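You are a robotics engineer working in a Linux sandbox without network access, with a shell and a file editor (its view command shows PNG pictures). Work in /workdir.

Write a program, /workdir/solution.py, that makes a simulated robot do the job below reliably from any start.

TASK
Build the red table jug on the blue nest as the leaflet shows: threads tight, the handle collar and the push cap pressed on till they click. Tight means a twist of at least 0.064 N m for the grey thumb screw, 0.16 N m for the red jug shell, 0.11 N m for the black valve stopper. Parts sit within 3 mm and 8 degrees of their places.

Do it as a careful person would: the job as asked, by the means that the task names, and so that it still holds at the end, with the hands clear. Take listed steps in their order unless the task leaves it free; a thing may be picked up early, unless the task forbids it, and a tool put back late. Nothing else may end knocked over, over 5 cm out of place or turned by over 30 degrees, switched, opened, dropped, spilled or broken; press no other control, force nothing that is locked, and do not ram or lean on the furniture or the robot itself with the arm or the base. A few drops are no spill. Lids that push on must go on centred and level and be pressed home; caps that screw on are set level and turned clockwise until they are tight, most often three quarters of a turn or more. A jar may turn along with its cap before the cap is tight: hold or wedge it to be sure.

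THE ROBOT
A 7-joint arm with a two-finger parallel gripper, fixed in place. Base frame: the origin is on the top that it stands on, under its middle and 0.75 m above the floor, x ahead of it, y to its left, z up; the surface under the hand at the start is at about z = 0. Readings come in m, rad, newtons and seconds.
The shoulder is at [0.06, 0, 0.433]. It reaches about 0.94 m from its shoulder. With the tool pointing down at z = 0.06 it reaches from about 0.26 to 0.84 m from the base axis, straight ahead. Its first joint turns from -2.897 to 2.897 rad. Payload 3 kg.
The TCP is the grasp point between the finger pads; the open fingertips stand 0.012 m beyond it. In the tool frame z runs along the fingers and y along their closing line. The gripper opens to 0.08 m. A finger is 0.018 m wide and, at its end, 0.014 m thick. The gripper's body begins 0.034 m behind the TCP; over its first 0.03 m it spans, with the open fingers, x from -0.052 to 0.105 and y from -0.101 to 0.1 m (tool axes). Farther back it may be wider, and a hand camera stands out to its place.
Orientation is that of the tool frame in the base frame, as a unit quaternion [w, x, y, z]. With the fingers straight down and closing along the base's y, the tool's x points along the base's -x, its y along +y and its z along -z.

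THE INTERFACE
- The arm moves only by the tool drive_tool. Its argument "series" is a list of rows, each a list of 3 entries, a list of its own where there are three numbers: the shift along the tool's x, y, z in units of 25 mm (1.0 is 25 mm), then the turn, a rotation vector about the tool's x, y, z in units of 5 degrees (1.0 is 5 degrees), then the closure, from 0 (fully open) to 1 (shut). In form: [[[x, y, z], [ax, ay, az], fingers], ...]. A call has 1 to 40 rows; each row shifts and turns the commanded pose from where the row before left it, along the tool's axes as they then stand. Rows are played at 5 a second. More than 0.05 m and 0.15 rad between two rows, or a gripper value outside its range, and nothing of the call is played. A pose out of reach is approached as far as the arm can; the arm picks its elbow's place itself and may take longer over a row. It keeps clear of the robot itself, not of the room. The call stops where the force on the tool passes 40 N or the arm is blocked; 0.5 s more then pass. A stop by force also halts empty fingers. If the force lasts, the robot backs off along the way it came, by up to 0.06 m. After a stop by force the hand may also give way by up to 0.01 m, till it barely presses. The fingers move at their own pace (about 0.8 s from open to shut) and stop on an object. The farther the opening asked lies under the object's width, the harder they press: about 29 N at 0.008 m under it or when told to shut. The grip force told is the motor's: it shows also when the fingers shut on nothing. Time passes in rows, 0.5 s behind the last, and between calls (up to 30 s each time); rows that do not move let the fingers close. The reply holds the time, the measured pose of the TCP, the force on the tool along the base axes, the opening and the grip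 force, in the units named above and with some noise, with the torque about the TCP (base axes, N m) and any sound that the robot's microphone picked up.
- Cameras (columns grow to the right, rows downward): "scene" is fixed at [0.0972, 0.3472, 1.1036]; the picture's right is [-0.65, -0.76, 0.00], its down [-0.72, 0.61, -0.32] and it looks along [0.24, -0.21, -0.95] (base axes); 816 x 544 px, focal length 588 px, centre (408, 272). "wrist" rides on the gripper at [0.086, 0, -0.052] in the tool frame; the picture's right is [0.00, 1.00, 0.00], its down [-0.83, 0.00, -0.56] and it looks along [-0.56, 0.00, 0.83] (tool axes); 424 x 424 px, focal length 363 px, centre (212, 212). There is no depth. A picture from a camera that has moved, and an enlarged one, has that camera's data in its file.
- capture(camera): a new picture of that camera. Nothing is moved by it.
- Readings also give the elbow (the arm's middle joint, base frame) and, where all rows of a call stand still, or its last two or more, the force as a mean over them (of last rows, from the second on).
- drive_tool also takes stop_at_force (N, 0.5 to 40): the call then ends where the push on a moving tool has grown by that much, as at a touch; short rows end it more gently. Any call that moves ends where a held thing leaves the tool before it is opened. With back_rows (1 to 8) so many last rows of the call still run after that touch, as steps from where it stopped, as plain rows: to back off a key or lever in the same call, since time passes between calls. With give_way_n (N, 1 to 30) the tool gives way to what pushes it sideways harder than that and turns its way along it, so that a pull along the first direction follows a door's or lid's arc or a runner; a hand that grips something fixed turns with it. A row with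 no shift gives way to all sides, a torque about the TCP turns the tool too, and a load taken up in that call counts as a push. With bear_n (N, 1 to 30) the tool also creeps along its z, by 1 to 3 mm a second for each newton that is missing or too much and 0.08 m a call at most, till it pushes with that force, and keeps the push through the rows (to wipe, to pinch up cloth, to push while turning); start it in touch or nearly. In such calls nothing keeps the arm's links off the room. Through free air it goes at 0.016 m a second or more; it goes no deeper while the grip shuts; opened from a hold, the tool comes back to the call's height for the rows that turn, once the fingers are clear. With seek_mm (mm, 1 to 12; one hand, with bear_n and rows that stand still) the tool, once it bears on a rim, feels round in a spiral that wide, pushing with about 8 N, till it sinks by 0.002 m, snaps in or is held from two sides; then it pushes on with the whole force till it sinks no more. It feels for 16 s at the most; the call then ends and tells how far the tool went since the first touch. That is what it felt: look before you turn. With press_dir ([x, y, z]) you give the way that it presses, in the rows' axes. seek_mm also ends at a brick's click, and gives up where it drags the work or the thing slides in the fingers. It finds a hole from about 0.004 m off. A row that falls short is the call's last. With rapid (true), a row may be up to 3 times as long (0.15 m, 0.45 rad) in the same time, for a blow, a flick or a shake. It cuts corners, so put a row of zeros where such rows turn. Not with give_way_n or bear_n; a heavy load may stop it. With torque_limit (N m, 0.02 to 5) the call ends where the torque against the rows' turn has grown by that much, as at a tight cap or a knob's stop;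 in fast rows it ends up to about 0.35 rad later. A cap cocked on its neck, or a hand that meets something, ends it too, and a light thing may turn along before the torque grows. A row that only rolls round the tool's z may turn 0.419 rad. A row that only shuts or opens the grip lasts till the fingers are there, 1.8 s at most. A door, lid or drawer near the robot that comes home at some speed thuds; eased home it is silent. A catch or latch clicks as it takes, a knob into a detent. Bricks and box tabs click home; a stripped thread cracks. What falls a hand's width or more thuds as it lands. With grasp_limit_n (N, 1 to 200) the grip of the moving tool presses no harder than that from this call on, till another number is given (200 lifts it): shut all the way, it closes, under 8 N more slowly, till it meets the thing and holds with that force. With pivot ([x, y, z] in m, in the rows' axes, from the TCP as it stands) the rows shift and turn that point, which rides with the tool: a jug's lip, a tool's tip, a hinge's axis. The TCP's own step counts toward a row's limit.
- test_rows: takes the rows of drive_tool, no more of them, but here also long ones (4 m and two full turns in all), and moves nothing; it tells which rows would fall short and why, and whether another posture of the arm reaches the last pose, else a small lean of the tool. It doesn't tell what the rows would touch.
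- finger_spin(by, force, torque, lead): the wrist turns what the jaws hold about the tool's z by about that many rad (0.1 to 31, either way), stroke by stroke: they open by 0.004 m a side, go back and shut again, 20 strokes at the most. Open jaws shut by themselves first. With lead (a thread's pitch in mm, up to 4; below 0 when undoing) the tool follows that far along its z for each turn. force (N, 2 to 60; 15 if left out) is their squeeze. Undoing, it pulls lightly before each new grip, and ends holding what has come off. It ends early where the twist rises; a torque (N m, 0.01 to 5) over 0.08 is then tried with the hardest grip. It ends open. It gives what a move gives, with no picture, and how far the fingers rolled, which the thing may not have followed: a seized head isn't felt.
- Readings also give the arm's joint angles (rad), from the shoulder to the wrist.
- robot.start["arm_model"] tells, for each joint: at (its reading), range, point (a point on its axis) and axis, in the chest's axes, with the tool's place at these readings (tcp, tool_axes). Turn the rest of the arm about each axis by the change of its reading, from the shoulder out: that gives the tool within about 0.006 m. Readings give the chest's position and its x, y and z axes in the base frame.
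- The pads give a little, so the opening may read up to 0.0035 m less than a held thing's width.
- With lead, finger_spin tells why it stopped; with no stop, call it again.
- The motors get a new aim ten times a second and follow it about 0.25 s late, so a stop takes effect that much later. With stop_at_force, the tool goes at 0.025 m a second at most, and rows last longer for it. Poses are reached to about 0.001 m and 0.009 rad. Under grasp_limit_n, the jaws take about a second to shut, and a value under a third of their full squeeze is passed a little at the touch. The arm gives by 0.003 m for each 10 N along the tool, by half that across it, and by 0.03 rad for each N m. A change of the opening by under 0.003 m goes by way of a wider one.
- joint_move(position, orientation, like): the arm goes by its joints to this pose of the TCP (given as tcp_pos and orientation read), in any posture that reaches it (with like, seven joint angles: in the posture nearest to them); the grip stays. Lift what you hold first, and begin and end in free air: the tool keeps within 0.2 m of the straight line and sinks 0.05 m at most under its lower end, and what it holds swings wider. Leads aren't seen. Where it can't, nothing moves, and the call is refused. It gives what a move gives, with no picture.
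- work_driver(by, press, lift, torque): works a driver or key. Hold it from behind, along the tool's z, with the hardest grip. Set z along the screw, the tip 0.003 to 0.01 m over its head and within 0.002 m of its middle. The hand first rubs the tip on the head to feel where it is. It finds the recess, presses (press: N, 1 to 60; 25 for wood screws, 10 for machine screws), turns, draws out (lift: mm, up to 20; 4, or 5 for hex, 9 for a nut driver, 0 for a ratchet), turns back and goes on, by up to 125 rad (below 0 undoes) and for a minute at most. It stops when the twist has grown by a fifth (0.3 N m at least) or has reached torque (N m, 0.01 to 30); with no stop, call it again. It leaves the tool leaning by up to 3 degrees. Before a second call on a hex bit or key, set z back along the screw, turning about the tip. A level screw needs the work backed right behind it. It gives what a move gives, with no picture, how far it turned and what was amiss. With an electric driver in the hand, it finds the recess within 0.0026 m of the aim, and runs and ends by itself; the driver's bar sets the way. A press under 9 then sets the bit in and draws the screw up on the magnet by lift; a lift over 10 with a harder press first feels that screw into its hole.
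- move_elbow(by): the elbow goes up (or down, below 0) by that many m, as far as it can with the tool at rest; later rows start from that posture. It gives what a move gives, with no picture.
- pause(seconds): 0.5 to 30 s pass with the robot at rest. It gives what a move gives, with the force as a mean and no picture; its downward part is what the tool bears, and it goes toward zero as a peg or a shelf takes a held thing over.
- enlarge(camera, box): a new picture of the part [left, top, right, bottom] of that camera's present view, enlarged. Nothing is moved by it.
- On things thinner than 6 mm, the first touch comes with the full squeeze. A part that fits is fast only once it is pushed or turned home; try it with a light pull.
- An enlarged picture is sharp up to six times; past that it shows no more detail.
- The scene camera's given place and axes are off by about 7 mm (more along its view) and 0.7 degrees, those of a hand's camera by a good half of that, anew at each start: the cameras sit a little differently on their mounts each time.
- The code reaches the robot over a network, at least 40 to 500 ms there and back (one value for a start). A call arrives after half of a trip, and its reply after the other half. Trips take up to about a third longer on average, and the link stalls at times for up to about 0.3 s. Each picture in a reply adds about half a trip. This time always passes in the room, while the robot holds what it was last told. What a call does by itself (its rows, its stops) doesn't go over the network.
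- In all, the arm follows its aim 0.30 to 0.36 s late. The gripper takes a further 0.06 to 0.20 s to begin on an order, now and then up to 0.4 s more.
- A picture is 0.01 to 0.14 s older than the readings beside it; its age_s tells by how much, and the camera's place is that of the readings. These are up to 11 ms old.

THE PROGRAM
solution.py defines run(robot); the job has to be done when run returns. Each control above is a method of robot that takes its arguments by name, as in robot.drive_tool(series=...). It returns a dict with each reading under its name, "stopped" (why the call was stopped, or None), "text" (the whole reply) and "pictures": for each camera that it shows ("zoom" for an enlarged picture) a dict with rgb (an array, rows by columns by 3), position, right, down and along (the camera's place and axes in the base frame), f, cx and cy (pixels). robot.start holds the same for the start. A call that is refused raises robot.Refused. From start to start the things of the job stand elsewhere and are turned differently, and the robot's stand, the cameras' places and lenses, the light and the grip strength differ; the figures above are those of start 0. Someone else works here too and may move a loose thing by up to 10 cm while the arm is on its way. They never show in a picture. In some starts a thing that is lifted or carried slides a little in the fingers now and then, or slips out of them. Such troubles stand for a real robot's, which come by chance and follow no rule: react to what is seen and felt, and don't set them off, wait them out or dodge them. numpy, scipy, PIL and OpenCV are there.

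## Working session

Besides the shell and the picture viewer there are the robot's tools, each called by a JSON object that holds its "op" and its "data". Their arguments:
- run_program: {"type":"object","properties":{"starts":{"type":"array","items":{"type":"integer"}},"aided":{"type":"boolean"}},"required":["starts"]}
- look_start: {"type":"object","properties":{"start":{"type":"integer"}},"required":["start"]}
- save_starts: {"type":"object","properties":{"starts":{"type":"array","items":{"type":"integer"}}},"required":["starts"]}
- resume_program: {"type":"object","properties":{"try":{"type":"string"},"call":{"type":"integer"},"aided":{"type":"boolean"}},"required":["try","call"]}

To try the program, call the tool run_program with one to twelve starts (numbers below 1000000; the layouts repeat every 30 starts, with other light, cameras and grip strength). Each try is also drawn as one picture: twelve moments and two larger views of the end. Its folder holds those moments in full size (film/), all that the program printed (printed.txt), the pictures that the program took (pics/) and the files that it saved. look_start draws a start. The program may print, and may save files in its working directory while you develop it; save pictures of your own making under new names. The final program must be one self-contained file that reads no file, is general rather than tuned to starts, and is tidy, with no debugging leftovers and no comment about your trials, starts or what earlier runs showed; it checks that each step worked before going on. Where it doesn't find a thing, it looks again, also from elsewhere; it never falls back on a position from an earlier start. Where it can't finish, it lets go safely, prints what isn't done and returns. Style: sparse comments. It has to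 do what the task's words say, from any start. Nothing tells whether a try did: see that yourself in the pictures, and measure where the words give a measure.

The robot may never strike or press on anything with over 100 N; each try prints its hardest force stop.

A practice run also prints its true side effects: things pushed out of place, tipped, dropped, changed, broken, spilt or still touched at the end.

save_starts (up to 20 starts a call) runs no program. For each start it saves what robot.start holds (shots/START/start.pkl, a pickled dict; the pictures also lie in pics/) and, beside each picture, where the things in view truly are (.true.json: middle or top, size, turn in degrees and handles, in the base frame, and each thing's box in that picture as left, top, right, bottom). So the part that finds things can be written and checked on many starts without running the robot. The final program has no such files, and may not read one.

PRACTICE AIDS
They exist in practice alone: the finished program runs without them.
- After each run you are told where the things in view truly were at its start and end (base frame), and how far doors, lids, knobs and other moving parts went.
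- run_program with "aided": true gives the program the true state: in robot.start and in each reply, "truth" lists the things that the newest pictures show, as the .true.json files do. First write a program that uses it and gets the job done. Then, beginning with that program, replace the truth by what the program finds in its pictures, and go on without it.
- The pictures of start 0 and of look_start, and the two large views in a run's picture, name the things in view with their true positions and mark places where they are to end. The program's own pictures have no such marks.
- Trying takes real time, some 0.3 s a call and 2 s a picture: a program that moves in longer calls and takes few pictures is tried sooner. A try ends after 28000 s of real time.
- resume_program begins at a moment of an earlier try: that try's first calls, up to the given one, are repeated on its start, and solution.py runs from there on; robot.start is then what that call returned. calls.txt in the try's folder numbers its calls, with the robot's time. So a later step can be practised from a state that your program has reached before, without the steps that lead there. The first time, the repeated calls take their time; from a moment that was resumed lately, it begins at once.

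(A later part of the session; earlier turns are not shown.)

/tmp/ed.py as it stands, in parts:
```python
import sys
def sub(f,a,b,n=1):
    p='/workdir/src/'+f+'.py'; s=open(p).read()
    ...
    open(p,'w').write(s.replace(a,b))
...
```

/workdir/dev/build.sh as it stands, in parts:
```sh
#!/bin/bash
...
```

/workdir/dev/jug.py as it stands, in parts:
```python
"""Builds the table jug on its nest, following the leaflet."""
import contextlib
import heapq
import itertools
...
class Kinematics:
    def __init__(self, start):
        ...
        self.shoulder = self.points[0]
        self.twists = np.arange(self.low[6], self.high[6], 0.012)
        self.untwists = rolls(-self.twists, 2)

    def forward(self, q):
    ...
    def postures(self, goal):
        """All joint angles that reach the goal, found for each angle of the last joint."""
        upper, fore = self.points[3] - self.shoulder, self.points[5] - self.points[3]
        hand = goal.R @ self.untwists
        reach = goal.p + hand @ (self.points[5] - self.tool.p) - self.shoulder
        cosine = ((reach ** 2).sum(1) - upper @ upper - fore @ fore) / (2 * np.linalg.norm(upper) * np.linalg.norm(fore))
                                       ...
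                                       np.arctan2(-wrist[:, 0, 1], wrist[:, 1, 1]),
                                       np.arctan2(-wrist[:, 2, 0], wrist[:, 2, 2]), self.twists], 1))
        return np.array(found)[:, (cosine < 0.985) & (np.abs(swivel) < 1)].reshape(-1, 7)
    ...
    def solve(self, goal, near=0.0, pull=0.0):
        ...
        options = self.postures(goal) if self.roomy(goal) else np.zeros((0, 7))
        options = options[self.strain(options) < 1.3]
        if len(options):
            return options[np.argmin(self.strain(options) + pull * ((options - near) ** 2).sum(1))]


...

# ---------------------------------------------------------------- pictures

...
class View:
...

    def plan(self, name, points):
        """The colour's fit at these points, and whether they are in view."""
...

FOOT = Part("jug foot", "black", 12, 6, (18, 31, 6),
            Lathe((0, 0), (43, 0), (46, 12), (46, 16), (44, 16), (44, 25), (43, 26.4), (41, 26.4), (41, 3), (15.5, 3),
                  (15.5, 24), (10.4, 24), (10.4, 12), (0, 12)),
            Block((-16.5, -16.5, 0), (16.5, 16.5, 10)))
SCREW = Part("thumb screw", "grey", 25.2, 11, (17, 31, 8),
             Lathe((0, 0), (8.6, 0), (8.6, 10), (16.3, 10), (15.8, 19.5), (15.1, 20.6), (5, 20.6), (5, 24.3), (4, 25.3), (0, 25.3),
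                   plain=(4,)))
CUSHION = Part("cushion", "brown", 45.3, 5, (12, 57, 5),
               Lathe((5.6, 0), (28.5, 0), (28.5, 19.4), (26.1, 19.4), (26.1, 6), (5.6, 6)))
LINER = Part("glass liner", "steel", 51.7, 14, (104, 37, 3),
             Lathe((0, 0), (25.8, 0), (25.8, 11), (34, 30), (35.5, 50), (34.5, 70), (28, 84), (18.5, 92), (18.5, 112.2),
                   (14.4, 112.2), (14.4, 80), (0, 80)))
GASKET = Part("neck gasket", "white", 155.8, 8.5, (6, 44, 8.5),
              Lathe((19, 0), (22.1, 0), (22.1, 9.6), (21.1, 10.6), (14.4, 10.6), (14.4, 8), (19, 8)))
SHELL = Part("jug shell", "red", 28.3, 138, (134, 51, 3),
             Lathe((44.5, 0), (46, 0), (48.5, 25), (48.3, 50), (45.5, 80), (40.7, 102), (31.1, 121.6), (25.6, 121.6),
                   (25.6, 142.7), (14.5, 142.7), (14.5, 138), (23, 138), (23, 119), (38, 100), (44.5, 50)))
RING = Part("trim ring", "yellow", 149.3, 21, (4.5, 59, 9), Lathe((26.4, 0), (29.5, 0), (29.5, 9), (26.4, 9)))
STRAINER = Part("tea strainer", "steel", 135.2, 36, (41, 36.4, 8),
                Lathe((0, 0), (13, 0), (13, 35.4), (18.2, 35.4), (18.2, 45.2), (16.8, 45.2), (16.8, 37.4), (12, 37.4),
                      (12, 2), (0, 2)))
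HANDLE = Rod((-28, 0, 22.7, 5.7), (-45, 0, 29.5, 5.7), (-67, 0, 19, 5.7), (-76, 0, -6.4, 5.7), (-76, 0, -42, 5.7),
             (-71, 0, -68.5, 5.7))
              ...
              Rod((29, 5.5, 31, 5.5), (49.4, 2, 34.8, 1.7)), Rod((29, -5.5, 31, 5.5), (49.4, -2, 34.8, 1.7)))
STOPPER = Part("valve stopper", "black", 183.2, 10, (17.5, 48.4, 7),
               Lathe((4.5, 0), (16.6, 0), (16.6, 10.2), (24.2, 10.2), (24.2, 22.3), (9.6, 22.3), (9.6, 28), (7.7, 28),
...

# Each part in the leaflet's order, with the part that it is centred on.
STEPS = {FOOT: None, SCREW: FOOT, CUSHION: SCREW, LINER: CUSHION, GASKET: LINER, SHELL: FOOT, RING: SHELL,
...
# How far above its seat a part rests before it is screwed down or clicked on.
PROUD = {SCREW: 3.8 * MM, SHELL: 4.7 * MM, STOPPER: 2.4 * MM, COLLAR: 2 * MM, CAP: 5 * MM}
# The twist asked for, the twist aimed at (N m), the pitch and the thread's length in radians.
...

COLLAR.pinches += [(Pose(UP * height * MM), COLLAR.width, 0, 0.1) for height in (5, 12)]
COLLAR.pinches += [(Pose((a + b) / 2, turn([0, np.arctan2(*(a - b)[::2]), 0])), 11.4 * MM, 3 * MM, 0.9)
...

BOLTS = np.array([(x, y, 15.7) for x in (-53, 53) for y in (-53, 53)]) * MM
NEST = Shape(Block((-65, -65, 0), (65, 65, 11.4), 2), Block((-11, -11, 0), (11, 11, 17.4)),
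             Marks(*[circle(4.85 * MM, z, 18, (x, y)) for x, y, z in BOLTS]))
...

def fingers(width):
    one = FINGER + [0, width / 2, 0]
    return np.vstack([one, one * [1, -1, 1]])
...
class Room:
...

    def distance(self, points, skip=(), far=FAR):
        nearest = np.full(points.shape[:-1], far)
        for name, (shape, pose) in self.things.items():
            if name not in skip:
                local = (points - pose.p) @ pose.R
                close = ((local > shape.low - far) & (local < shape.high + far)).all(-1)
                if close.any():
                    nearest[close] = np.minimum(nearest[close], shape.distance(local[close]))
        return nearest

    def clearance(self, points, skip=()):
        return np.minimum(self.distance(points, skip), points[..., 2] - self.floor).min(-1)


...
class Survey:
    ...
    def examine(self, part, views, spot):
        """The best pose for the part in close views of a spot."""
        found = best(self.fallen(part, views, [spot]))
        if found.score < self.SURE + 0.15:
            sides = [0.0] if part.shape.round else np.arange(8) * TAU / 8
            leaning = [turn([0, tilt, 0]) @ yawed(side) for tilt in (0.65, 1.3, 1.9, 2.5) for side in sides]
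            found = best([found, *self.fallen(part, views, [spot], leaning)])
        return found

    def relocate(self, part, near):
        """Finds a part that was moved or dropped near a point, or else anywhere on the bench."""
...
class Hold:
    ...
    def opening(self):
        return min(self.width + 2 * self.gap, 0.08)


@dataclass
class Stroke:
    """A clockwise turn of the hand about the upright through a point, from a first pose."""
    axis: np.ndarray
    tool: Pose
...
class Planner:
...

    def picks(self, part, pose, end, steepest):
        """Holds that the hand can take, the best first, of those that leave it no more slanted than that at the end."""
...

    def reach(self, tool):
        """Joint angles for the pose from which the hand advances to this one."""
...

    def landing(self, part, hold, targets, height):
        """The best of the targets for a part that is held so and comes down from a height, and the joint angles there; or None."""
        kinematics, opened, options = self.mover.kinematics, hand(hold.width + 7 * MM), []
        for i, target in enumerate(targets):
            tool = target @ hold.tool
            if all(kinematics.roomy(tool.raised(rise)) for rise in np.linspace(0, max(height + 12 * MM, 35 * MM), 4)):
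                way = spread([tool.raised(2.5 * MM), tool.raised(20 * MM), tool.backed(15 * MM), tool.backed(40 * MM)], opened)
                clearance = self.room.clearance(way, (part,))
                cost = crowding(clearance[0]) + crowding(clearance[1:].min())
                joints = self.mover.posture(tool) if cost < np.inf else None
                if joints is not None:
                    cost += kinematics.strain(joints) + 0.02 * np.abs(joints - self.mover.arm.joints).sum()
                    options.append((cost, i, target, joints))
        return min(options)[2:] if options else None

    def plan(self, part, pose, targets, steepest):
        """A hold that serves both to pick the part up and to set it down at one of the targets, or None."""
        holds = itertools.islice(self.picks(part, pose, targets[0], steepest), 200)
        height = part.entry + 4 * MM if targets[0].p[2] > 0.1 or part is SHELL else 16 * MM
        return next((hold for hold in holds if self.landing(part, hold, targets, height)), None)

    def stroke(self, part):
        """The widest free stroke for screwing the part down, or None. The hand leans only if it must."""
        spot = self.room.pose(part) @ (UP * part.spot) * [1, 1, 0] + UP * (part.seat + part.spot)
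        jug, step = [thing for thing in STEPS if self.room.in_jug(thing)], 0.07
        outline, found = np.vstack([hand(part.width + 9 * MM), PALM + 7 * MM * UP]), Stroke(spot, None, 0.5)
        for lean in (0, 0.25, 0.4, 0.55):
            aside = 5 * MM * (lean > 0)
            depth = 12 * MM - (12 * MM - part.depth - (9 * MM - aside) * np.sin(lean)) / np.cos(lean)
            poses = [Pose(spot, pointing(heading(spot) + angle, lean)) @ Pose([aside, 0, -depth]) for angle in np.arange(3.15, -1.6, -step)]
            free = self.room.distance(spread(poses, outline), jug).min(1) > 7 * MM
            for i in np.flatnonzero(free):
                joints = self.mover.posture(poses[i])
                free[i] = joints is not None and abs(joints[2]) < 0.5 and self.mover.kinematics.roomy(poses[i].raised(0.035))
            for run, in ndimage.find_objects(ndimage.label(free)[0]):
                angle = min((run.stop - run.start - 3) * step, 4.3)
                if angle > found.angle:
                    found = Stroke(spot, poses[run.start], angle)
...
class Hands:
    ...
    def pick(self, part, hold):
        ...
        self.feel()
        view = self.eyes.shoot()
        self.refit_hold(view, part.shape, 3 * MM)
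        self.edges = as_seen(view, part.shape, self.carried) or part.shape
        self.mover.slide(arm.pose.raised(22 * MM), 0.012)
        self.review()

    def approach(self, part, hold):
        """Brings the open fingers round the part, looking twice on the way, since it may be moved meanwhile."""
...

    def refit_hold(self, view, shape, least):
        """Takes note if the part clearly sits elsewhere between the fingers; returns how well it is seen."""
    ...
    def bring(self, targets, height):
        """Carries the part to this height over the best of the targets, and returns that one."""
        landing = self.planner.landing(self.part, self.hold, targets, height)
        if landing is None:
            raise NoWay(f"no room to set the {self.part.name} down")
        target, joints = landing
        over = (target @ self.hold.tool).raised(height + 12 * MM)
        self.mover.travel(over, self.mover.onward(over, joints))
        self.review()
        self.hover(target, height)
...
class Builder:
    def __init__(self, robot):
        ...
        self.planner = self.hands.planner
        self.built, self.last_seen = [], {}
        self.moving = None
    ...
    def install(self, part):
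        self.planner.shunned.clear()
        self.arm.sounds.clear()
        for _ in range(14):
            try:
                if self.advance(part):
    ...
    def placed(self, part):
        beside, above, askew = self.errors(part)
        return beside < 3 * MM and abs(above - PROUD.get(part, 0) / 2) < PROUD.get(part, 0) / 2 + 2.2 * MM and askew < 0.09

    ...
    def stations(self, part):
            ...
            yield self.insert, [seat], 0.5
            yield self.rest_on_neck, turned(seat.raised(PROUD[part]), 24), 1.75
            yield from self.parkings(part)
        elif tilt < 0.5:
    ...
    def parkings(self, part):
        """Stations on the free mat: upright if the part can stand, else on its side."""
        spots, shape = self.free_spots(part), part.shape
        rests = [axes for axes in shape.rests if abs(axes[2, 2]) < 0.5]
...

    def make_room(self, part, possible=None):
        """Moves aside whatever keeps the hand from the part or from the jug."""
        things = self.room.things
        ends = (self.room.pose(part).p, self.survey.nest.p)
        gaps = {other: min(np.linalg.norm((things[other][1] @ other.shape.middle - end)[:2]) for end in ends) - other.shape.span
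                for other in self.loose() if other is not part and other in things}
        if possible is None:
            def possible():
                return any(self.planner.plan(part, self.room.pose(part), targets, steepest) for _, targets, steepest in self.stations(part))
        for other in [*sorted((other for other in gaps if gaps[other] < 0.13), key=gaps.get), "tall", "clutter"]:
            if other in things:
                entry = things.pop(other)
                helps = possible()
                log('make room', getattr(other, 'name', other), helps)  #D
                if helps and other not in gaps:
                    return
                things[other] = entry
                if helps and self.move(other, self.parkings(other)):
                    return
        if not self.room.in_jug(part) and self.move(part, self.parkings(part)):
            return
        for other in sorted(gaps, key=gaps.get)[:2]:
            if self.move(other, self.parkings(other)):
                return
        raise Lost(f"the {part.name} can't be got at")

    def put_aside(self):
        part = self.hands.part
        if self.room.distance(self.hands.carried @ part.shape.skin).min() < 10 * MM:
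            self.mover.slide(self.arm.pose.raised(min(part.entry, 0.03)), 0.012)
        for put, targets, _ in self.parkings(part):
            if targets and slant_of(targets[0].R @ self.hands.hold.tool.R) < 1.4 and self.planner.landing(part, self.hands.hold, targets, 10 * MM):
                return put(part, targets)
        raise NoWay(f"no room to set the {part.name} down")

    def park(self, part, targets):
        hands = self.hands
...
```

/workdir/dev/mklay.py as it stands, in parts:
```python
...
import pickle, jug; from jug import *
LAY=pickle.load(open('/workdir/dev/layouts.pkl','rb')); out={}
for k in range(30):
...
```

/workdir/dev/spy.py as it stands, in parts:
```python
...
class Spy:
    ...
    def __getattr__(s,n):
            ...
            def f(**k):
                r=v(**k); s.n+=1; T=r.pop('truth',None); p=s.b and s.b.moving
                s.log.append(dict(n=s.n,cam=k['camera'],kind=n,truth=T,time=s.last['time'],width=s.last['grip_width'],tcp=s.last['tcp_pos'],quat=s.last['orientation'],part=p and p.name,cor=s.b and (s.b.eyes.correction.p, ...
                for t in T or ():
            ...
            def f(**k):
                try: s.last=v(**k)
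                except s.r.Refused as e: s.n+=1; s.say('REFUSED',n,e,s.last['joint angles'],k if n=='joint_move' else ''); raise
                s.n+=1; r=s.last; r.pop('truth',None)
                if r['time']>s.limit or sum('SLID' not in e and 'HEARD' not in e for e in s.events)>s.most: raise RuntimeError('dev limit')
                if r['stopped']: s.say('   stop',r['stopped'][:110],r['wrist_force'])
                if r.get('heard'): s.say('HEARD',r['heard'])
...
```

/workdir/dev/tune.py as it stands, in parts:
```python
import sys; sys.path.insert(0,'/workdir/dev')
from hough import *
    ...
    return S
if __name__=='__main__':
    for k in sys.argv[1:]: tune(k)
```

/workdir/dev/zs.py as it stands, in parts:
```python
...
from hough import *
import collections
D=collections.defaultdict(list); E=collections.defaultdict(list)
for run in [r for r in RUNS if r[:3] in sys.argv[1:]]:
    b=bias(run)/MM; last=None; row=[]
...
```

```bash
cd /workdir; cat > /tmp/e.py <<'P'
import sys; sys.path.insert(0,'/workdir/dev')
from ed import *
func('d_parts','FOOT = Part(','HANDLE = Rod(','''FOOT = Part("jug foot", "black", 12, 6, (18, 31, 6),
            Lathe((0, 0), (42.5, 0), (44.3, 2.1), (45.5, 10.5), (45.9, 16.6), (43.2, 17.5), (43.2, 24.9), (42, 26.6), (39.9, 26.6),
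                  (39.9, 6.7), (38, 4.7), (15.8, 4.7), (15.8, 22.2), (10.7, 22.2), (10.7, 11.3), (0, 11.3), plain=(5, 11, 14)),
            Block((-16.5, -16.5, 0), (16.5, 16.5, 10)))
SCREW = Part("thumb screw", "grey", 25.3, 11, (17, 31, 8),
             Lathe((0, 0), (9.1, 0), (9.1, 9.4), (16.1, 9.4), (15.8, 19.2), (15.1, 20.5), (5, 20.5), (5, 23.8), (4, 25.3), (0, 25.3),
                   plain=(4,)))
CUSHION = Part("cushion", "brown", 45.5, 5, (12, 57, 5),
               Lathe((5.4, 0.8), (27.3, 0), (28.6, 1.6), (28.6, 19.1), (26.1, 19.1), (26.1, 7), (5.4, 7), plain=(5,)))
LINER = Part("glass liner", "steel", 51.8, 14, (104, 37, 3),
             Lathe((0, 0), (25, 0), (27.3, 10.5), (34.8, 33.3), (35.1, 50), (34.6, 70), (28.5, 83.2), (18.6, 92), (18.5, 112.2),
                   (14.5, 112.2), (14.5, 80), (0, 80), plain=(10,)))
GASKET = Part("neck gasket", "white", 156.2, 8.5, (6, 44, 8.5),
              Lathe((18.7, 1), (22.1, 0), (22.1, 10), (21, 11.2), (14.4, 11.2), (14.4, 8.2), (18.7, 8.2)))
SHELL = Part("jug shell", "red", 28, 138, (134, 51, 3),
             Lathe((44.5, 0), (46.4, 0.6), (48.7, 24), (48.6, 50.5), (45.5, 80.7), (40, 103.8), (31.1, 121.6), (25.6, 121.6),
                   (25.6, 142.6), (14.5, 142.6), (14.5, 138), (23, 138), (23, 119), (38, 100), (44.5, 50), plain=(10,)))
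RING = Part("trim ring", "yellow", 149.3, 21, (4.5, 59, 9), Lathe((26.3, 0), (29.5, 0), (29.5, 9.2), (26.3, 9.2)))
STRAINER = Part("tea strainer", "steel", 135.2, 36, (41, 36.4, 8),
                Lathe((0, 0), (12.8, 0), (13.1, 35.8), (18, 35.8), (18.1, 45.5), (16.9, 45.5), (16.9, 37.5), (12.5, 37.5),
                      (12.2, 2.2), (0, 2.2)))
''')
func('d_parts','STOPPER = Part(','# Each part in','''STOPPER = Part("valve stopper", "black", 182.4, 10, (18, 48.4, 7),
               Lathe((4.6, 0), (16.8, 0.4), (16.8, 11.3), (24.4, 11.3), (24.1, 22.5), (10, 22.8), (9.7, 28.6), (7.7, 28.6),
                     (7.4, 22.4), (4.6, 22.4)))
PIN = Part("valve pin", "yellow", 187.3, 24, (26.5, 14, 8),
           Lathe((0, 0), (3, 0), (3.9, 1.3), (3.9, 18.5), (7, 18.5), (7, 29.6), (6.1, 30.6), (0, 30.6)))
CAP = Part("push cap", "red", 205.7, 12, (11, 28.8, 6),
           Lathe((0, 0), (13.2, 0), (14.5, 0.8), (14.5, 15.1), (13.1, 17.2), (0, 17.8), plain=(3,)))

''')
sub('d_parts','(x, y, 15.7)','(x, y, 16.1)'); sub('d_parts','(65, 65, 11.4), 2), Block((-11, -11, 0), (11, 11, 17.4))','(65, 65, 11.8), 2), Block((-11, -11, 0), (11, 11, 17.8))')
sub('d_parts','STOPPER: 2.4 * MM','STOPPER: 2.8 * MM')
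P
python3 /tmp/e.py; bash dev/build.sh; cat > /tmp/f.py <<'P'
import sys; sys.path.insert(0,'/workdir/dev')
from tune import *
G=data('foot'); print(repose(G,Shape(FOOT.shape.solids[0])))
body=Shape(FOOT.shape.solids[0]); R={}
for g in G: g[1]=socket_heading(g[0],g[1]) if 0 else g[1]
for z in (9,10,11,12,13,14):
    row=[]
    for h in (15.5,16,16.5,17):
        sq=Shape(Block((-h,-h,0),(h,h,z))); T=[Trace(v,sq,p,MM,screens=[(body,p)]) for vs,p,_ in G for v in vs]
        row.append(sum(t.support(np.zeros(len(t.points)),.3*MM) for t in T)/sum(len(t.points) for t in T))
    print(z,np.round(row,2))
L=pickle.load(open('/workdir/dev/layouts.pkl','rb')); print(L[3].keys()); print({k:v for k,v in L[3].items() if k in('nest','collar','leaflet','yaw')})
D=pickle.load(open(glob.glob('/workdir/runs/024_start3/dump_room*')[0],'rb')); print(D['things'].keys())
P
python3 /tmp/f.py
```

```text
[0.68 0.66 0.59 0.41 0.61 0.66 0.68 0.63 0.62 0.61 0.63 0.61 0.69 0.64]
9 [0.45 0.47 0.55 0.62]
10 [0.44 0.45 0.56 0.67]
11 [0.42 0.45 0.56 0.65]
12 [0.41 0.47 0.53 0.59]
13 [0.41 0.47 0.5  0.53]
14 [0.4  0.45 0.46 0.48]
dict_keys(['foot', 'cushion', 'liner', 'gasket', 'ring', 'strainer', 'pin', 'screw', 'shell', 'collar', 'stopper', 'cap', 'leaflet', 'plate', 'buffer'])
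{'collar': {'name': 'black handle collar', 'centre': [0.302, -0.034, 0.031], 'size': [0.132, 0.059, 0.112], 'yaw': -157.0, 'tilt': 96, 'foot_top_z': [-0.017, 0.079]}, 'leaflet': {'name': 'jug leaflet', 'centre': [0.606, -0.075, 0.133], 'size': [0.42, 0.193, 0.265], 'yaw': -135.0, 'tilt': 0, 'foot_top_z': [0.0, 0.265], 'box': [0, 0, 295, 424]}}
dict_keys(['stand', 'pole', 'column', 'camera', 'nest', 'walls', 'leaflet', 'T:trim ring', 'T:thumb screw', 'T:cushion', 'T:valve pin', 'T:jug shell', 'T:push cap', 'T:tea strainer', 'T:jug foot', 'T:valve stopper', 'T:glass liner', 'T:neck gasket', 'T:post', 'T:handle collar', 'clutter', 'tall'])
```

```bash
cd /workdir; sed -i 's/Block((-16.5, -16.5, 0), (16.5, 16.5, 10))/Block((-17.1, -17.1, 0), (17.1, 17.1, 10.3))/' src/d_parts.py; bash dev/build.sh; cat > dev/fake.py <<'P'
"""Kinematic harness: the real planning code on a fake arm with perfect sight."""
import sys,pickle,glob,time,os; sys.path.insert(0,'/workdir/dev')
import numpy as np, jug
from jug import *
np.set_printoptions(precision=2,suppress=True,linewidth=200)
from spy import fmt
LAY=pickle.load(open('/workdir/dev/layouts.pkl','rb')); BY={p.name.split()[-1]:p for p in STEPS}
class Robot:
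    class Refused(Exception): pass
    def __init__(s,n):
        s.start=pickle.load(open(f'/workdir/shots/{n}/start.pkl','rb')); s.K=Kinematics(s.start); s.q=np.array(s.start['joint angles']); s.pose=s.K.forward(s.q)[0]; s.w=.08; s.notes=[]; s.b=None; s.calls=0
    def reply(s):
        s.calls+=1; x,y,z,w=Rotation.from_matrix(s.pose.R).as_quat()
        return {'tcp_pos':s.pose.p,'orientation':[w,x,y,z],'joint angles':s.q,'grip_width':s.w,'wrist_force':[0,0,0],'torque':[0,0,0],'stopped':None}
    def drive_tool(s,series,**k):
        for sh,ro,c in series:
            s.pose=s.pose@Pose(np.array(sh)*.025,turn(np.radians(np.array(ro)*5))); s.w=.08*(1-c) if c<1 else s.grip
            if any(sh) or any(ro):
                o=s.K.postures(s.pose); o=o[((o>s.K.low)&(o<s.K.high)).all(1)]
                if not len(o) or np.abs(o-s.q).max(1).min()>.6: s.notes.append(f'unreachable {fmt(s.pose.p/MM)}'); continue
                s.q=o[np.argmin(((o-s.q)**2).sum(1)+.03*np.minimum(s.K.strain(o),3))]
        return s.reply()
    def joint_move(s,position,orientation,like):
        w,x,y,z=orientation; s.pose=Pose(position,Rotation.from_quat([x,y,z,w]).as_matrix()); s.q=np.array(like); return s.reply()
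    def pause(s,seconds): return s.reply()
def dump(n):
    f=[f for f in sorted(glob.glob('/workdir/runs/*/dump_room*')) if int(f.split('start')[1].split('/')[0])%30==n%30]
    return pickle.load(open(f[-1],'rb')) if f else None
def load(b,D):
    T={t.name:t for t in [*STEPS,POST]}; S=dict(stand=STAND,pole=POLE,column=COLUMN,nest=NEST,leaflet=LEAFLET); b.room.things={}
    for k,(sh,p) in D['things'].items():
        if k.startswith('T:'): b.room.things[T[k[2:]]]=T[k[2:]].shape,p
        else: b.room.things[k]=sh or S[k],p
    b.survey.nest,b.survey.low,b.survey.high=D['nest'],D['low'],D['high']
def make(n):
    r=Robot(n); b=Builder(r); r.b=b; D=dump(n)
    if D: load(b,D); return b
    D=dump(0); load(b,D); L=LAY[n]; V=[View(r.start['pictures'][c]) for c in('scene','wrist')]
    yaw=np.radians(round(L['leaflet']['yaw']/45)*45); nest=Pose(spot_nest(V)[0],yawed(yaw)); move=nest@D['nest'].inverse(); T=b.room.things
    for k in('nest','walls','clutter',POST): T[k]=T[k][0],move@T[k][1]
    T.pop('tall',None); b.survey.nest=nest; T['camera']=T['camera'][0],V[0].camera
    T['leaflet']=LEAFLET,Pose(np.array(L['leaflet']['centre'])*[1,1,0],yawed(np.radians(L['leaflet']['yaw'])))@Pose([0,-.096,0])
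    for k,p in BY.items():
        if k!='collar': T[p]=p.shape,Pose(np.array(L[k]['centre'])*[1,1,0],yawed(np.radians(L[k]['yaw'])))
    T[COLLAR]=COLLAR.shape,T[POST][1].raised(.0814)
    return b
def patch():
    Eyes.shoot=lambda s,*a:True; jug.refit=lambda v,sh,pose,*a,**k:(pose,.6); jug.as_seen=lambda *a:None; jug.socket_heading=lambda v,p:p
    pick=Hands.pick
    def pick2(s,part,hold): s.arm.robot.grip=hold.width; pick(s,part,hold)
    Hands.pick=pick2
    def lower(s,height,step=0,force=0):
        p=s.part; c=s.carried; on=np.linalg.norm((c.p-s.room.pose('nest').p)[:2])<.01
        rest=p.seat+PROUD.get(p,0)*(p not in CLICKS) if on else c.p[2]-(c@p.shape.surface[0])[:,2].min()
        s.arm.glide(s.arm.pose.raised(max(height,rest)-c.p[2])); return True
    Hands.lower=lower
    def bear(s,force,rows=None,**k):
        if rows: s.arm.drive(rows); return {'stopped':'x'}
        if s.part in CLICKS: s.arm.sounds.append('snap')
    Hands.bear=bear; Hands.tighten=lambda *a:(True,False)
    screw=Hands.screw
    def screw2(s,part,stroke): s.arm.robot.grip=part.width; screw(s,part,stroke)
    Hands.screw=screw2
    class S:
        def __init__(s,*a): pass
        def match(s,p,*a): return Find(-1,p)
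        def climb(s,f,*a): return f
    jug.Search=S; jug.confirm=lambda v,part,f,*a:Find(2,f.pose)
    ins=Builder.inspect
    def inspect(s,part):
        p=s.room.pose(part); ins(s,part); s.room.put(part,p)
    Builder.inspect=inspect
    def relocate(s,part,near): raise Lost('relocate '+part.name)
    Survey.relocate=relocate
def go(n,verbose=False):
    b=make(n); ev=[]; t0=time.process_time()
    def say(*a):
        if verbose and a[0] not in('held','grip','sight','touch','inspect','DUMP','stroke','foot'): print(*map(fmt,a),flush=True)
        if a[0]=='move' and (a[2]!='insert' or max(a[4],a[5])>.3): ev.append(f"{a[1].split()[-1]}:{a[2][:4]}{a[4]:.1f}/{a[5]:.1f}")
        if a[0]=='arc' and (a[1]<3 or a[2]>.1): ev.append(f'arc{a[1]:.1f}/{a[2]:.1f}')
        if a[0].startswith('TROUBLE'): ev.append('!'+str(a[-1]))
        if len(ev)>14 or time.process_time()-t0>300: raise Lost('too much')
    jug.LOG[0]=say; end='ok'
    try:
        for part in STEPS: b.install(part); b.built.append(part)
        b.mover.rise(.36)
    except Trouble as e: end=f'FAIL {part.name}: {e}'
    print(n,'D' if dump(n) else '',f'r{np.linalg.norm(b.survey.nest.p):.2f} {time.process_time()-t0:.0f}s',end,' '.join(ev)[:330],b.arm.robot.notes[:2] or'',flush=True); return b
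if __name__=='__main__':
    patch()
    for n in sys.argv[1:]: go(int(n),len(sys.argv)==2)
P
cat > /tmp/f.py <<'P'
import sys; sys.path.insert(0,'/workdir/dev')
from fake import *
b=make(11); K=b.arm.kinematics; print(K.low,K.high, K.shoulder)
for r in (.17,.19,.21,.23,.25,.28,.30,.32):
    row=[]
    for z in (.013,.035,.063,.1,.16,.2,.24,.28):
        g=lambda yaw,lean:Pose(K.shoulder*[1,1,0]+[r,0,z],pointing(yaw,lean))
        def q4(p):
            o=K.postures(p); o=o[((o>K.low)&(o<K.high)).all(1)&(np.abs(o[:,4])<2)&(np.abs(o[:,2])<.6)]; return o[:,3].min() if len(o) else np.nan
        lean=next(l for l in np.arange(0,1.3,.05) if K.roomy(g(0,l)))
        row.append(f'{q4(g(0,0)):.2f}/{lean:.2f}')
    print(r,*row)
P
python3 /tmp/f.py
```

```text
[-2.86 -1.73 -2.86  0.1  -2.86 -0.58 -3.65] [2.86 1.73 2.86 3.04 2.86 3.12 2.08] [0.06 0.   0.43]
0.17 nan/0.30 nan/0.45 nan/0.55 nan/0.65 nan/0.75 nan/0.75 nan/0.75 nan/0.75
0.19 nan/0.20 nan/0.35 nan/0.45 nan/0.55 nan/0.65 nan/0.65 nan/0.65 nan/0.65
0.21 nan/0.00 nan/0.25 nan/0.35 nan/0.45 nan/0.55 nan/0.60 nan/0.60 nan/0.55
0.23 nan/0.00 2.94/0.10 2.97/0.25 2.85/0.40 nan/0.45 nan/0.50 nan/0.50 nan/0.45
0.25 2.84/0.00 2.86/0.00 2.91/0.15 2.77/0.30 nan/0.40 nan/0.40 nan/0.40 nan/0.35
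0.28 2.71/0.00 2.75/0.00 2.64/0.00 2.66/0.15 nan/0.25 nan/0.25 nan/0.25 nan/0.25
0.3 2.64/0.00 2.54/0.00 2.56/0.00 2.59/0.00 2.99/0.15 3.02/0.20 3.02/0.20 3.00/0.15
0.32 2.44/0.00 2.46/0.00 2.48/0.00 2.52/0.00 2.92/0.05 2.97/0.10 2.96/0.10 2.94/0.05
```

```bash
cd /workdir; cat > /tmp/e.py <<'P'
import sys; sys.path.insert(0,'/workdir/dev')
from ed import *
sub('a_core','import contextlib\n','import collections\nimport contextlib\n')
sub('d_parts','COLLAR.pinches += [(Pose(UP * height','RING.pinches += [(Pose(UP * height * MM), RING.width, RING.depth, 0.2) for height in (5.6, 6.6)]\nCOLLAR.pinches += [(Pose(UP * height')
sub('i_grasp','''        return min(self.width + 2 * self.gap, 0.08)
''','''        return min(self.width + 2 * self.gap, 0.08)

    @property
    def kind(self):
        """What the hold has in common with those turned about the part's axis."""
        return tuple(np.round([*self.tool.R[2], *(self.tool.inverse() @ self.spot), self.spot[2]], 4))
''')
func('i_grasp','    def picks(','    def reach(','''    def picks(self, part, pose, end, steepest, wanted):
        """Wanted holds that the hand can take, the best first, of those that leave it no more slanted than that at the end."""
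        axes, points, spots, widths, costs = pinch_table(part)
        slants, last = slant_of(pose.R @ axes), slant_of(end.R @ axes)
        lowest = (pose @ points)[:, 2] + ((pose.R @ axes)[:, 2] @ self.extremes.T).min(1)
        costs = costs + 0.6 * slants + 0.8 * last + 1.5 * np.abs((pose.R @ axes)[:, 2, 1])
        for failed in self.shunned:
            costs += np.interp(((pose.R @ axes) * failed).sum((1, 2)), (2.3, 2.9), (0, 1.2))
        costs[(slants > 1.35) | (last > steepest) | (lowest < self.room.floor + MM)] = np.inf
        waiting = []
        for i in np.argsort(costs)[:min(np.isfinite(costs).sum(), 2500)]:
            while waiting and waiting[0][0] <= costs[i]:
                yield heapq.heappop(waiting)[-1]
            hold = Hold(Pose(points[i], axes[i]), spots[i], widths[i])
            if wanted(hold) and self.mover.kinematics.roomy(pose @ hold.tool):
                extra, hold = min((self.squeeze(part, pose, replace(hold, gap=gap)) for gap in (6 * MM, 3 * MM)), key=lambda pair: pair[0])
                joints = self.reach(pose @ hold.tool) if extra < np.inf else None
                if joints is not None:
                    heapq.heappush(waiting, (costs[i] + extra + self.mover.kinematics.strain(joints), i, hold))
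        while waiting:
            yield heapq.heappop(waiting)[-1]

    def squeeze(self, part, pose, hold):
        """The cost of the narrows that the open hand passes on its way to the hold."""
        way = spread([hold.tool.backed(share * self.BACK) for share in (0, 0.3, 0.6, 1)], hand(hold.opening))
        if part.shape.distance(way[:3]).min() < 1.6 * MM:
            return np.inf, hold
        return crowding(self.room.distance(pose @ way, (part,)).min()) + 0.35 * (hold.gap < 5 * MM), hold

''')
func('i_grasp','    def plan(','    def stroke(','''    def plan(self, part, pose, targets, steepest):
        """A hold that serves both to pick the part up and to set it down at one of the targets, or None."""
        height = part.entry + 4 * MM if targets[0].p[2] > 0.1 or part is SHELL else 16 * MM
        failures, patience = collections.Counter(), 2 if part.shape.round and len(targets) > 4 else 36

        def wanted(hold):
            return failures[hold.kind] < patience

        for hold in itertools.islice(filter(wanted, self.picks(part, pose, targets[0], steepest, wanted)), 200):
            if self.landing(part, hold, targets, height):
                return hold
            failures[hold.kind] += 1
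        return None

''')
P
python3 /tmp/e.py; bash dev/build.sh; (python3 dev/fake.py 0 11 6 9 > /tmp/o1.txt 2>&1 & python3 dev/fake.py 1 5 3 22 > /tmp/o2.txt 2>&1; wait); cat /tmp/o1.txt /tmp/o2.txt
```

```text
0 D r0.45 41s FAIL handle collar: relocate handle collar ring:inse0.4/0.4 !out of reach !no room to set the handle collar down 
11 D r0.40 68s ok ring:inse0.4/0.4 stopper:inse0.4/0.4 ['unreachable [245.71 -96.12 171.77]']
6 D r0.36 82s ok arc2.2/0.2 ring:inse0.6/0.6 collar:rest0.2/1.6 
9 D r0.51 304s FAIL handle collar: too much arc1.8/0.0 cushion:inse0.4/0.4 collar:park1.0/0.7 collar:rest0.2/1.4 
1 D r0.45 42s FAIL handle collar: relocate handle collar ring:inse0.4/0.4 collar:rest0.0/1.6 !out of reach !no room to set the handle collar down ['unreachable [ 161.92 -470.64  299.88]']
5 D r0.34 0s FAIL jug foot: relocate handle collar  
3 D r0.40 71s ok collar:park0.5/0.6 collar:rest0.2/1.4 ['unreachable [378.91 152.39 205.26]', 'unreachable [278.7  210.48 174.  ]']
22 D r0.54 76s ok arc2.0/0.0 shell:inse0.6/0.6 collar:inse0.2/0.5 ['unreachable [519.18 157.75 327.27]']
```

```bash
cd /workdir; cat > /tmp/e.py <<'P'
import sys; sys.path.insert(0,'/workdir/dev')
from ed import *
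sub('a_core','''        self.twists = np.arange(self.low[6], self.high[6], 0.012)
        self.untwists = rolls(-self.twists, 2)
''','''        self.twists = (0.002 * np.sinh(np.linspace(-7.3, 7.3, 141)) + [[0], [np.pi]]).ravel()
''')
sub('a_core','''        """All joint angles that reach the goal, found for each angle of the last joint."""
        upper, fore = self.points[3] - self.shoulder, self.points[5] - self.points[3]
        hand = goal.R @ self.untwists
''','''        """Joint angles that reach the goal, for angles of the last joint round those that keep the arm in one plane."""
        upper, fore = self.points[3] - self.shoulder, self.points[5] - self.points[3]
        twists = (self.twists - heading(goal.inverse() @ self.shoulder) - self.low[6]) % TAU + self.low[6]
        hand = goal.R @ rolls(-twists, 2)
''')
sub('a_core','wrist[:, 2, 2]), self.twists], 1))','wrist[:, 2, 2]), twists], 1))')
sub('a_core','''        options = options[self.strain(options) < 1.3]
        if len(options):
            return options[np.argmin(self.strain(options) + pull * ((options - near) ** 2).sum(1))]
''','''        strains = self.strain(options)
        if (strains < 1.3).any():
            return options[np.argmin(np.where(strains < 1.3, strains + pull * ((options - near) ** 2).sum(1), np.inf))]
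        return None
''')
P
python3 /tmp/e.py; bash dev/build.sh; cat > /tmp/f.py <<'P'
import sys; sys.path.insert(0,'/workdir/dev')
from fake import *
import cProfile,pstats
patch(); b=make(0); K=b.arm.kinematics
rng=np.random.default_rng(0); bad=0
for i in range(300):
    q=np.array([0,rng.uniform(-.5,.8),rng.uniform(-.3,.3),rng.uniform(2.55,2.7),rng.uniform(-.3,.3),rng.uniform(0,1.2),rng.uniform(-2.5,1.5)]); p=K.forward(q)[0]; s=K.solve(p,q,3)
    if s is None: bad+=K.roomy(p)
    else: assert max(K.forward(s)[0].gap(p))<2e-3
print('bad',bad)
cProfile.run('go(0)','/tmp/prof'); pstats.Stats('/tmp/prof').sort_stats('cumtime').print_stats(22)
P
python3 /tmp/f.py | cut -c1-130 | grep -v '^$' | sed 's/.workdir.dev.//'
```

```text
bad 0
0 D r0.45 47s FAIL handle collar: relocate handle collar ring:inse0.4/0.4 !out of reach !no room to set the handle collar down 
Tue Dec 22 00:34:56 2026    /tmp/prof
         3568141 function calls (3565887 primitive calls) in 46.665 seconds
   Ordered by: cumulative time
   List reduced from 446 to 22 due to restriction <22>
   ncalls  tottime  percall  cumtime  percall filename:lineno(function)
        1    0.000    0.000   46.678   46.678 {built-in method builtins.exec}
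        1    0.000    0.000   46.678   46.678 <string>:1(<module>)
        1    0.000    0.000   46.678   46.678 fake.py:75(go)
        9    0.000    0.000   46.652    5.184 jug.py:1872(install)
       18    0.001    0.000   46.212    2.567 jug.py:1886(advance)
        9    0.001    0.000   43.148    4.794 jug.py:1969(move)
        9    0.002    0.000   33.907    3.767 jug.py:1593(plan)
       18    0.152    0.008   32.348    1.797 jug.py:1544(picks)
     3631   13.063    0.004   27.862    0.008 jug.py:805(distance)
5460/3328    0.036    0.000   23.539    0.007 {built-in method builtins.min}
     3198    0.027    0.000   23.505    0.007 jug.py:1559(<genexpr>)
     2132    0.141    0.000   23.386    0.011 jug.py:1566(squeeze)
    17927    0.357    0.000   10.582    0.001 jug.py:452(distance)
   235867    9.435    0.000    9.435    0.000 {method 'reduce' of 'numpy.ufunc' objects}
     1267    0.019    0.000    8.207    0.006 jug.py:837(posture)
     1792    0.172    0.000    8.070    0.005 jug.py:179(solve)
     1860    2.696    0.001    7.524    0.004 jug.py:148(postures)
      929    0.012    0.000    7.479    0.008 jug.py:1573(reach)
       43    0.005    0.000    7.260    0.169 jug.py:922(travel)
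        9    0.000    0.000    6.920    0.769 jug.py:2103(insert)
       42    0.013    0.000    6.259    0.149 jug.py:865(route)
      362    0.035    0.000    5.945    0.016 jug.py:815(clearance)
```

```bash
cd /workdir; cat > /tmp/e.py <<'P'
import sys; sys.path.insert(0,'/workdir/dev')
from ed import *
func('e_plan','    def distance(self, points, skip=(), far=FAR):','    def clearance(','''    def distance(self, points, skip=(), far=FAR):
        flat = np.ascontiguousarray(points.reshape(-1, 3).T)
        nearest, low, high = np.full(flat.shape[1], far), flat.min(1), flat.max(1)
        for name, (shape, pose) in self.things.items():
            middle, half = pose @ shape.middle, np.abs(pose.R) @ (shape.high - shape.middle) + far
            if name not in skip and (middle + half > low).all() and (middle - half < high).all():
                local = pose.R.T @ (flat - middle[:, None])
                close = (np.abs(local) < (shape.high - shape.middle + far)[:, None]).all(0)
                if close.any():
                    nearest[close] = np.minimum(nearest[close], shape.distance(local.T[close] + shape.middle))
        return nearest.reshape(points.shape[:-1])

''')
sub('e_plan','def fingers(width):','@cache\ndef fingers(width):') if 0 else None
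P
python3 /tmp/e.py; bash dev/build.sh; cat > /tmp/f.py <<'P'
import sys; sys.path.insert(0,'/workdir/dev')
from fake import *
patch()
br=Hands.bring
def bring(s,targets,height):
    if s.part is COLLAR:
        t,j=s.planner.landing(s.part,s.hold,targets,height); over=(t@s.hold.tool).raised(height+.012); print(j,over.p,s.mover.onward(over,j),s.mover.kinematics.solve(over,j,3),s.mover.posture(over))
    return br(s,targets,height)
Hands.bring=bring
go(0,True)
P
python3 /tmp/f.py | tail -6 | cut -c1-250
```

```text
move tea strainer insert slant 0.00 0.00 spot [ 0.  0. 41.] 0.01
move handle collar insert slant 0.01 0.00 spot [ 0.  0. 23.] 0.01
[ 0.87  0.14 -0.6   2.74  0.28  0.29  1.99] [0.44 0.08 0.22] None None None
TROUBLE NoWay out of reach
TROUBLE again no room to set the handle collar down
0 D r0.45 30s FAIL handle collar: relocate handle collar ring:inse0.4/0.4 !out of reach !no room to set the handle collar down 
```

```bash
cd /workdir; cat > /tmp/e.py <<'P'
import sys; sys.path.insert(0,'/workdir/dev')
from ed import *
sub('i_grasp','''            while waiting and waiting[0][0] <= costs[i]:
                yield heapq.heappop(waiting)[-1]''','''            while waiting and waiting[0][0] <= costs[i] + 0.1:
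                yield heapq.heappop(waiting)[::2]''')
sub('i_grasp','''        while waiting:
            yield heapq.heappop(waiting)[-1]''','''        while waiting:
            yield heapq.heappop(waiting)[::2]''')
sub('i_grasp','"""Wanted holds that the hand can take, the best first, of those that leave it no more slanted than that at the end."""','"""The wanted holds that the hand can take and that leave it no more slanted than that at the end, by rising cost."""')
func('i_grasp','    def landing(','    def stroke(','''    def landing(self, part, hold, targets, height):
        """The cost of the best target for a part held so that comes down from a height, the target, and the joint angles above it."""
        mover, opened, options = self.mover, hand(hold.width + 7 * MM), [(np.inf, -1, None, None)]
        for i, target in enumerate(targets):
            tool = target @ hold.tool
            if all(mover.kinematics.roomy(tool.raised(rise)) for rise in np.linspace(0, max(height + 12 * MM, 35 * MM), 4)):
                way = spread([tool.raised(2.5 * MM), tool.raised(20 * MM), tool.backed(15 * MM), tool.backed(40 * MM)], opened)
                clearance = self.room.clearance(way, (part,))
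                cost = crowding(clearance[0]) + crowding(clearance[1:].min())
                joints = mover.posture(tool) if cost < min(options)[0] else None
                over = None if joints is None else mover.onward(tool.raised(height + 12 * MM), joints)
                if over is not None:
                    cost += mover.kinematics.strain(np.array([joints, over])).max() + 0.02 * np.abs(over - mover.arm.joints).sum()
                    options.append((cost, i, target, over))
        cost, _, target, joints = min(options)
        return cost, target, joints

    def plan(self, part, pose, targets, steepest):
        """A hold that serves both to pick the part up and to set it down at one of the targets, or None."""
        height = part.entry + 4 * MM if targets[0].p[2] > 0.1 or part is SHELL else 16 * MM
        tries, patience = collections.Counter(), 2 if part.shape.round and len(targets) > 4 else 36
        least, chosen = np.inf, None

        def wanted(hold):
            return tries[hold.kind] < patience

        for cost, hold in self.picks(part, pose, targets[0], steepest, wanted):
            if cost + 0.5 > least or tries.total() > (120 if chosen is None else 40):
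                break
            if wanted(hold):
                tries[hold.kind] += 1
                cost += self.landing(part, hold, targets, height)[0]
                if cost < least:
                    least, chosen = cost, hold
        return chosen

''')
sub('j_hands','''        landing = self.planner.landing(self.part, self.hold, targets, height)
        if landing is None:
            raise NoWay(f"no room to set the {self.part.name} down")
        target, joints = landing
        over = (target @ self.hold.tool).raised(height + 12 * MM)
        self.mover.travel(over, self.mover.onward(over, joints))
''','''        _, target, joints = self.planner.landing(self.part, self.hold, targets, height)
        if target is None:
            raise NoWay(f"no room to set the {self.part.name} down")
        self.mover.travel((target @ self.hold.tool).raised(height + 12 * MM), joints)
''')
# in-hand estimates
func('j_hands','        view = self.eyes.shoot()\n        self.refit_hold(view, part.shape, 3 * MM)','    def approach(','''        view = self.eyes.shoot()
        self.refit_hold(view, part.shape, 0.0)
        self.edges = as_seen(view, part.shape, self.carried) or part.shape
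        self.mover.slide(arm.pose.raised(22 * MM), 0.012)
        self.review()

''')
func('j_hands','    def refit_hold(','    def bring(','''    def refit_hold(self, view, shape, sag):
        """Takes note of where the part sits between the fingers, given how far it may have sunk; returns how well it is seen."""
        pose, down = self.carried, np.abs(self.arm.pose.R[2])
        frame = Pose(pose @ self.hold.spot, self.arm.pose.R)
        x, _, z = sag * down + 2 * MM * np.sqrt(1 - down ** 2)
        _, unmoved = refit([view], shape, pose, [0.4 * MM, 0.4 * MM, 0.4 * MM, 0.002, 0.005, 0.002], frame)
        found, score = refit([view], shape, pose, [x, 0.4 * MM, z, 0.002, 25 * sag, 0.002], frame)
        change = frame.inverse() @ found @ pose.inverse() @ frame
        moved = score > unmoved + 0.1 and np.linalg.norm(change.p) + 0.03 * abs(turn_of(change.R)[1]) > 1.2 * MM
        log('held' if sag else 'grip', self.part.name, change.p / MM, np.degrees(turn_of(change.R))[1], score, unmoved, self.arm.width / MM, 'at', pose.p / MM)  #D
        if score > 0.4 and (moved or not sag):
            if sag: log('SLID', self.part.name, change.p / MM, np.degrees(turn_of(change.R))[1])  #D
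            self.hold.tool = frame.shifted(-frame.R[:, 1] * change.p[1]).inverse() @ found
        self.mover.load = self.hold.tool.inverse() @ self.part.shape.skin
        return max(score, unmoved)

    def review(self):
        """Compares how the part sits between the fingers with how it sat when it was gripped."""
        self.feel()
        view = self.eyes.shoot()
        if self.refit_hold(view, self.edges, 8 * MM) < 0.4:
            self.refit_hold(view, self.part.shape, 12 * MM)

''')
sub('j_hands','self.hold.tool = frame.shifted(-frame.R[:, 1] * change.p[1]).inverse() @ found','self.hold.tool = found.shifted(-frame.R[:, 1] * change.p[1]).inverse() @ self.arm.pose')
# builder
sub('k_build','''        return beside < 3 * MM and abs(above - PROUD.get(part, 0) / 2) < PROUD.get(part, 0) / 2 + 2.2 * MM and askew < 0.09''','''        return beside < 3 * MM and -5 * MM < above < PROUD.get(part, 0) + 2.2 * MM and askew < 0.09''')
func('k_build','    def put_aside(','    def park(','''    def put_aside(self):
        hands, part = self.hands, self.hands.part
        if self.room.distance(hands.carried @ part.shape.skin).min() < 10 * MM:
            self.mover.slide(self.arm.pose.raised(min(part.entry, 0.03)), 0.012)
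        for put, targets, _ in self.parkings(part):
            if targets and slant_of(targets[0].R @ hands.hold.tool.R) < 1.75 and self.planner.landing(part, hands.hold, targets, 26 * MM)[1]:
                return put(part, targets)
        raise NoWay(f"no room to set the {part.name} down")

''')
sub('k_build','''            yield self.rest_on_neck, turned(seat.raised(PROUD[part]), 24), 1.75
''','')
sub('k_build','''        """Stations on the free mat: upright if the part can stand, else on its side."""
''','''        """Stations on the free mat: upright if the part can stand, else on its side. The collar can hang on the jug."""
        if part is COLLAR and STRAINER in self.built:
            yield self.rest_on_neck, turned(self.seat(part).raised(PROUD[part]), 24), 1.75
''')
func('k_build','    def make_room(','    def put_aside(','''    def make_room(self, part, possible=None):
        """Moves aside whatever keeps the hand from the part or from the jug."""
        things = self.room.things
        ends = (self.room.pose(part).p, self.survey.nest.p)
        gaps = {other: min(np.linalg.norm((things[other][1] @ other.shape.middle - end)[:2]) for end in ends) - other.shape.span
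                for other in self.loose() if other is not part and other in things}
        near = sorted((other for other in gaps if gaps[other] < 0.13), key=gaps.get)
        if possible is None:
            def possible():
                return any(self.planner.plan(part, self.room.pose(part), targets, steepest) for _, targets, steepest in self.stations(part))
        for other in [*near, "tall", "clutter"]:
            if other in things:
                entry = things.pop(other)
                helps = possible()
                log('make room', getattr(other, 'name', other), helps)  #D
                if helps and other not in gaps:
                    return
                things[other] = entry
                if helps and self.move(other, self.parkings(other)):
                    return
        for other in [part] * (not self.room.in_jug(part)) + near:
            if other not in self.shifted:
                self.shifted.add(other)
                if self.move(other, self.parkings(other)):
                    return
        if self.room.in_jug(part) or "doubted" in self.shifted:
            raise Lost(f"the {part.name} can't be got at")
        self.shifted.add("doubted")
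        self.moving = part
        raise Gone(f"the {part.name} may lie otherwise")

''')
sub('k_build','self.built, self.last_seen = [], {}','self.built, self.last_seen, self.shifted = [], {}, set()')
sub('k_build','''        self.arm.sounds.clear()
''','''        self.arm.sounds.clear()
        self.shifted.clear()
''')
# prefer upright
sub('h_survey','''        found = best(self.fallen(part, views, [spot]))
        if found.score''','''        found = best(self.fallen(part, views, [spot]))
        if part is not COLLAR:
            search = Search(views, part, spot + part.shape.core[2] * UP, 0.02)
            upright = confirm(views, part, search.lying(np.eye(3)), self.STANDING, self.room)
            log('examine', part.name, found.score, found.pose and found.pose.R[2], upright.score)  #D
            if upright.score > max(found.score - 0.1, self.SURE):
                return upright
        if found.score''')
P
python3 /tmp/e.py; bash dev/build.sh; sed -i 's/    if D: load(b,D); return b/    if D and "T:handle collar" in D["things"]: load(b,D); return b/' dev/fake.py; (python3 dev/fake.py 0 11 6 9 > /tmp/o1.txt 2>&1 & python3 dev/fake.py 1 5 3 22 > /tmp/o2.txt 2>&1; wait); cat /tmp/o1.txt /tmp/o2.txt; W=140 dev/lg.sh 024_start5 100 420 | grep -e collar -e ===== | head -20
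```

```text
/workdir/dev/jug.py:1715: RuntimeWarning: invalid value encountered in sqrt
  x, _, z = sag * down + 2 * MM * np.sqrt(1 - down ** 2)
0 D r0.45 66s ok ring:inse0.4/0.4 pin:inse0.4/0.4 
11 D r0.40 37s ok ring:inse0.4/0.4 stopper:inse0.4/0.4 
6 D r0.36 82s ok arc2.2/0.2 ring:inse0.6/0.6 collar:rest0.2/1.6 
9 D r0.51 61s ok arc1.8/0.0 cushion:inse0.4/0.4 collar:park1.2/0.6 collar:rest0.2/1.4 cap:inse0.4/0.4 
1 D r0.45 287s FAIL jug foot: relocate jug foot !the foot has moved 
/workdir/dev/jug.py:1715: RuntimeWarning: invalid value encountered in sqrt
  x, _, z = sag * down + 2 * MM * np.sqrt(1 - down ** 2)
5 D r0.34 30s FAIL trim ring: relocate trim ring arc1.9/0.2 liner:inse0.4/0.4 gasket:inse0.4/0.4 shell:inse0.4/0.4 arc1.6/0.4 cap:park0.0/0.0 !the trim ring may lie otherwise ['unreachable [348.65  58.65 180.09]', 'unreachable [338.28  39.71 183.21]']
3 D r0.40 63s ok collar:park0.5/0.6 collar:rest0.2/1.4 ['unreachable [277.41 215.31 162.17]', 'unreachable [277.41 215.31 123.83]']
22 D r0.54 64s ok arc2.0/0.0 shell:inse0.6/0.6 collar:inse0.2/0.5 
147 #73 hunt handle collar 0.99 [-104.81 -358.56 0. ]
198 #86 accept handle collar 0.63 [-122.72 -376.32 12.96] [-0.55 -0.06 0.83]
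198 #86 hunt handle collar 0.84 [-104.12 -353.67 0. ]
198 #86 hunt handle collar 0.83 [-101.3 -356.35 0. ]
198 #86 ===== jug foot
318 #126 hunt handle collar 1.26 [307.25 -321.61 0. ]
345 #138 accept handle collar 1.32 [291.54 -331.75 35.45] [0.34 0.94 0.06]
416 #178 ===== thumb screw
```

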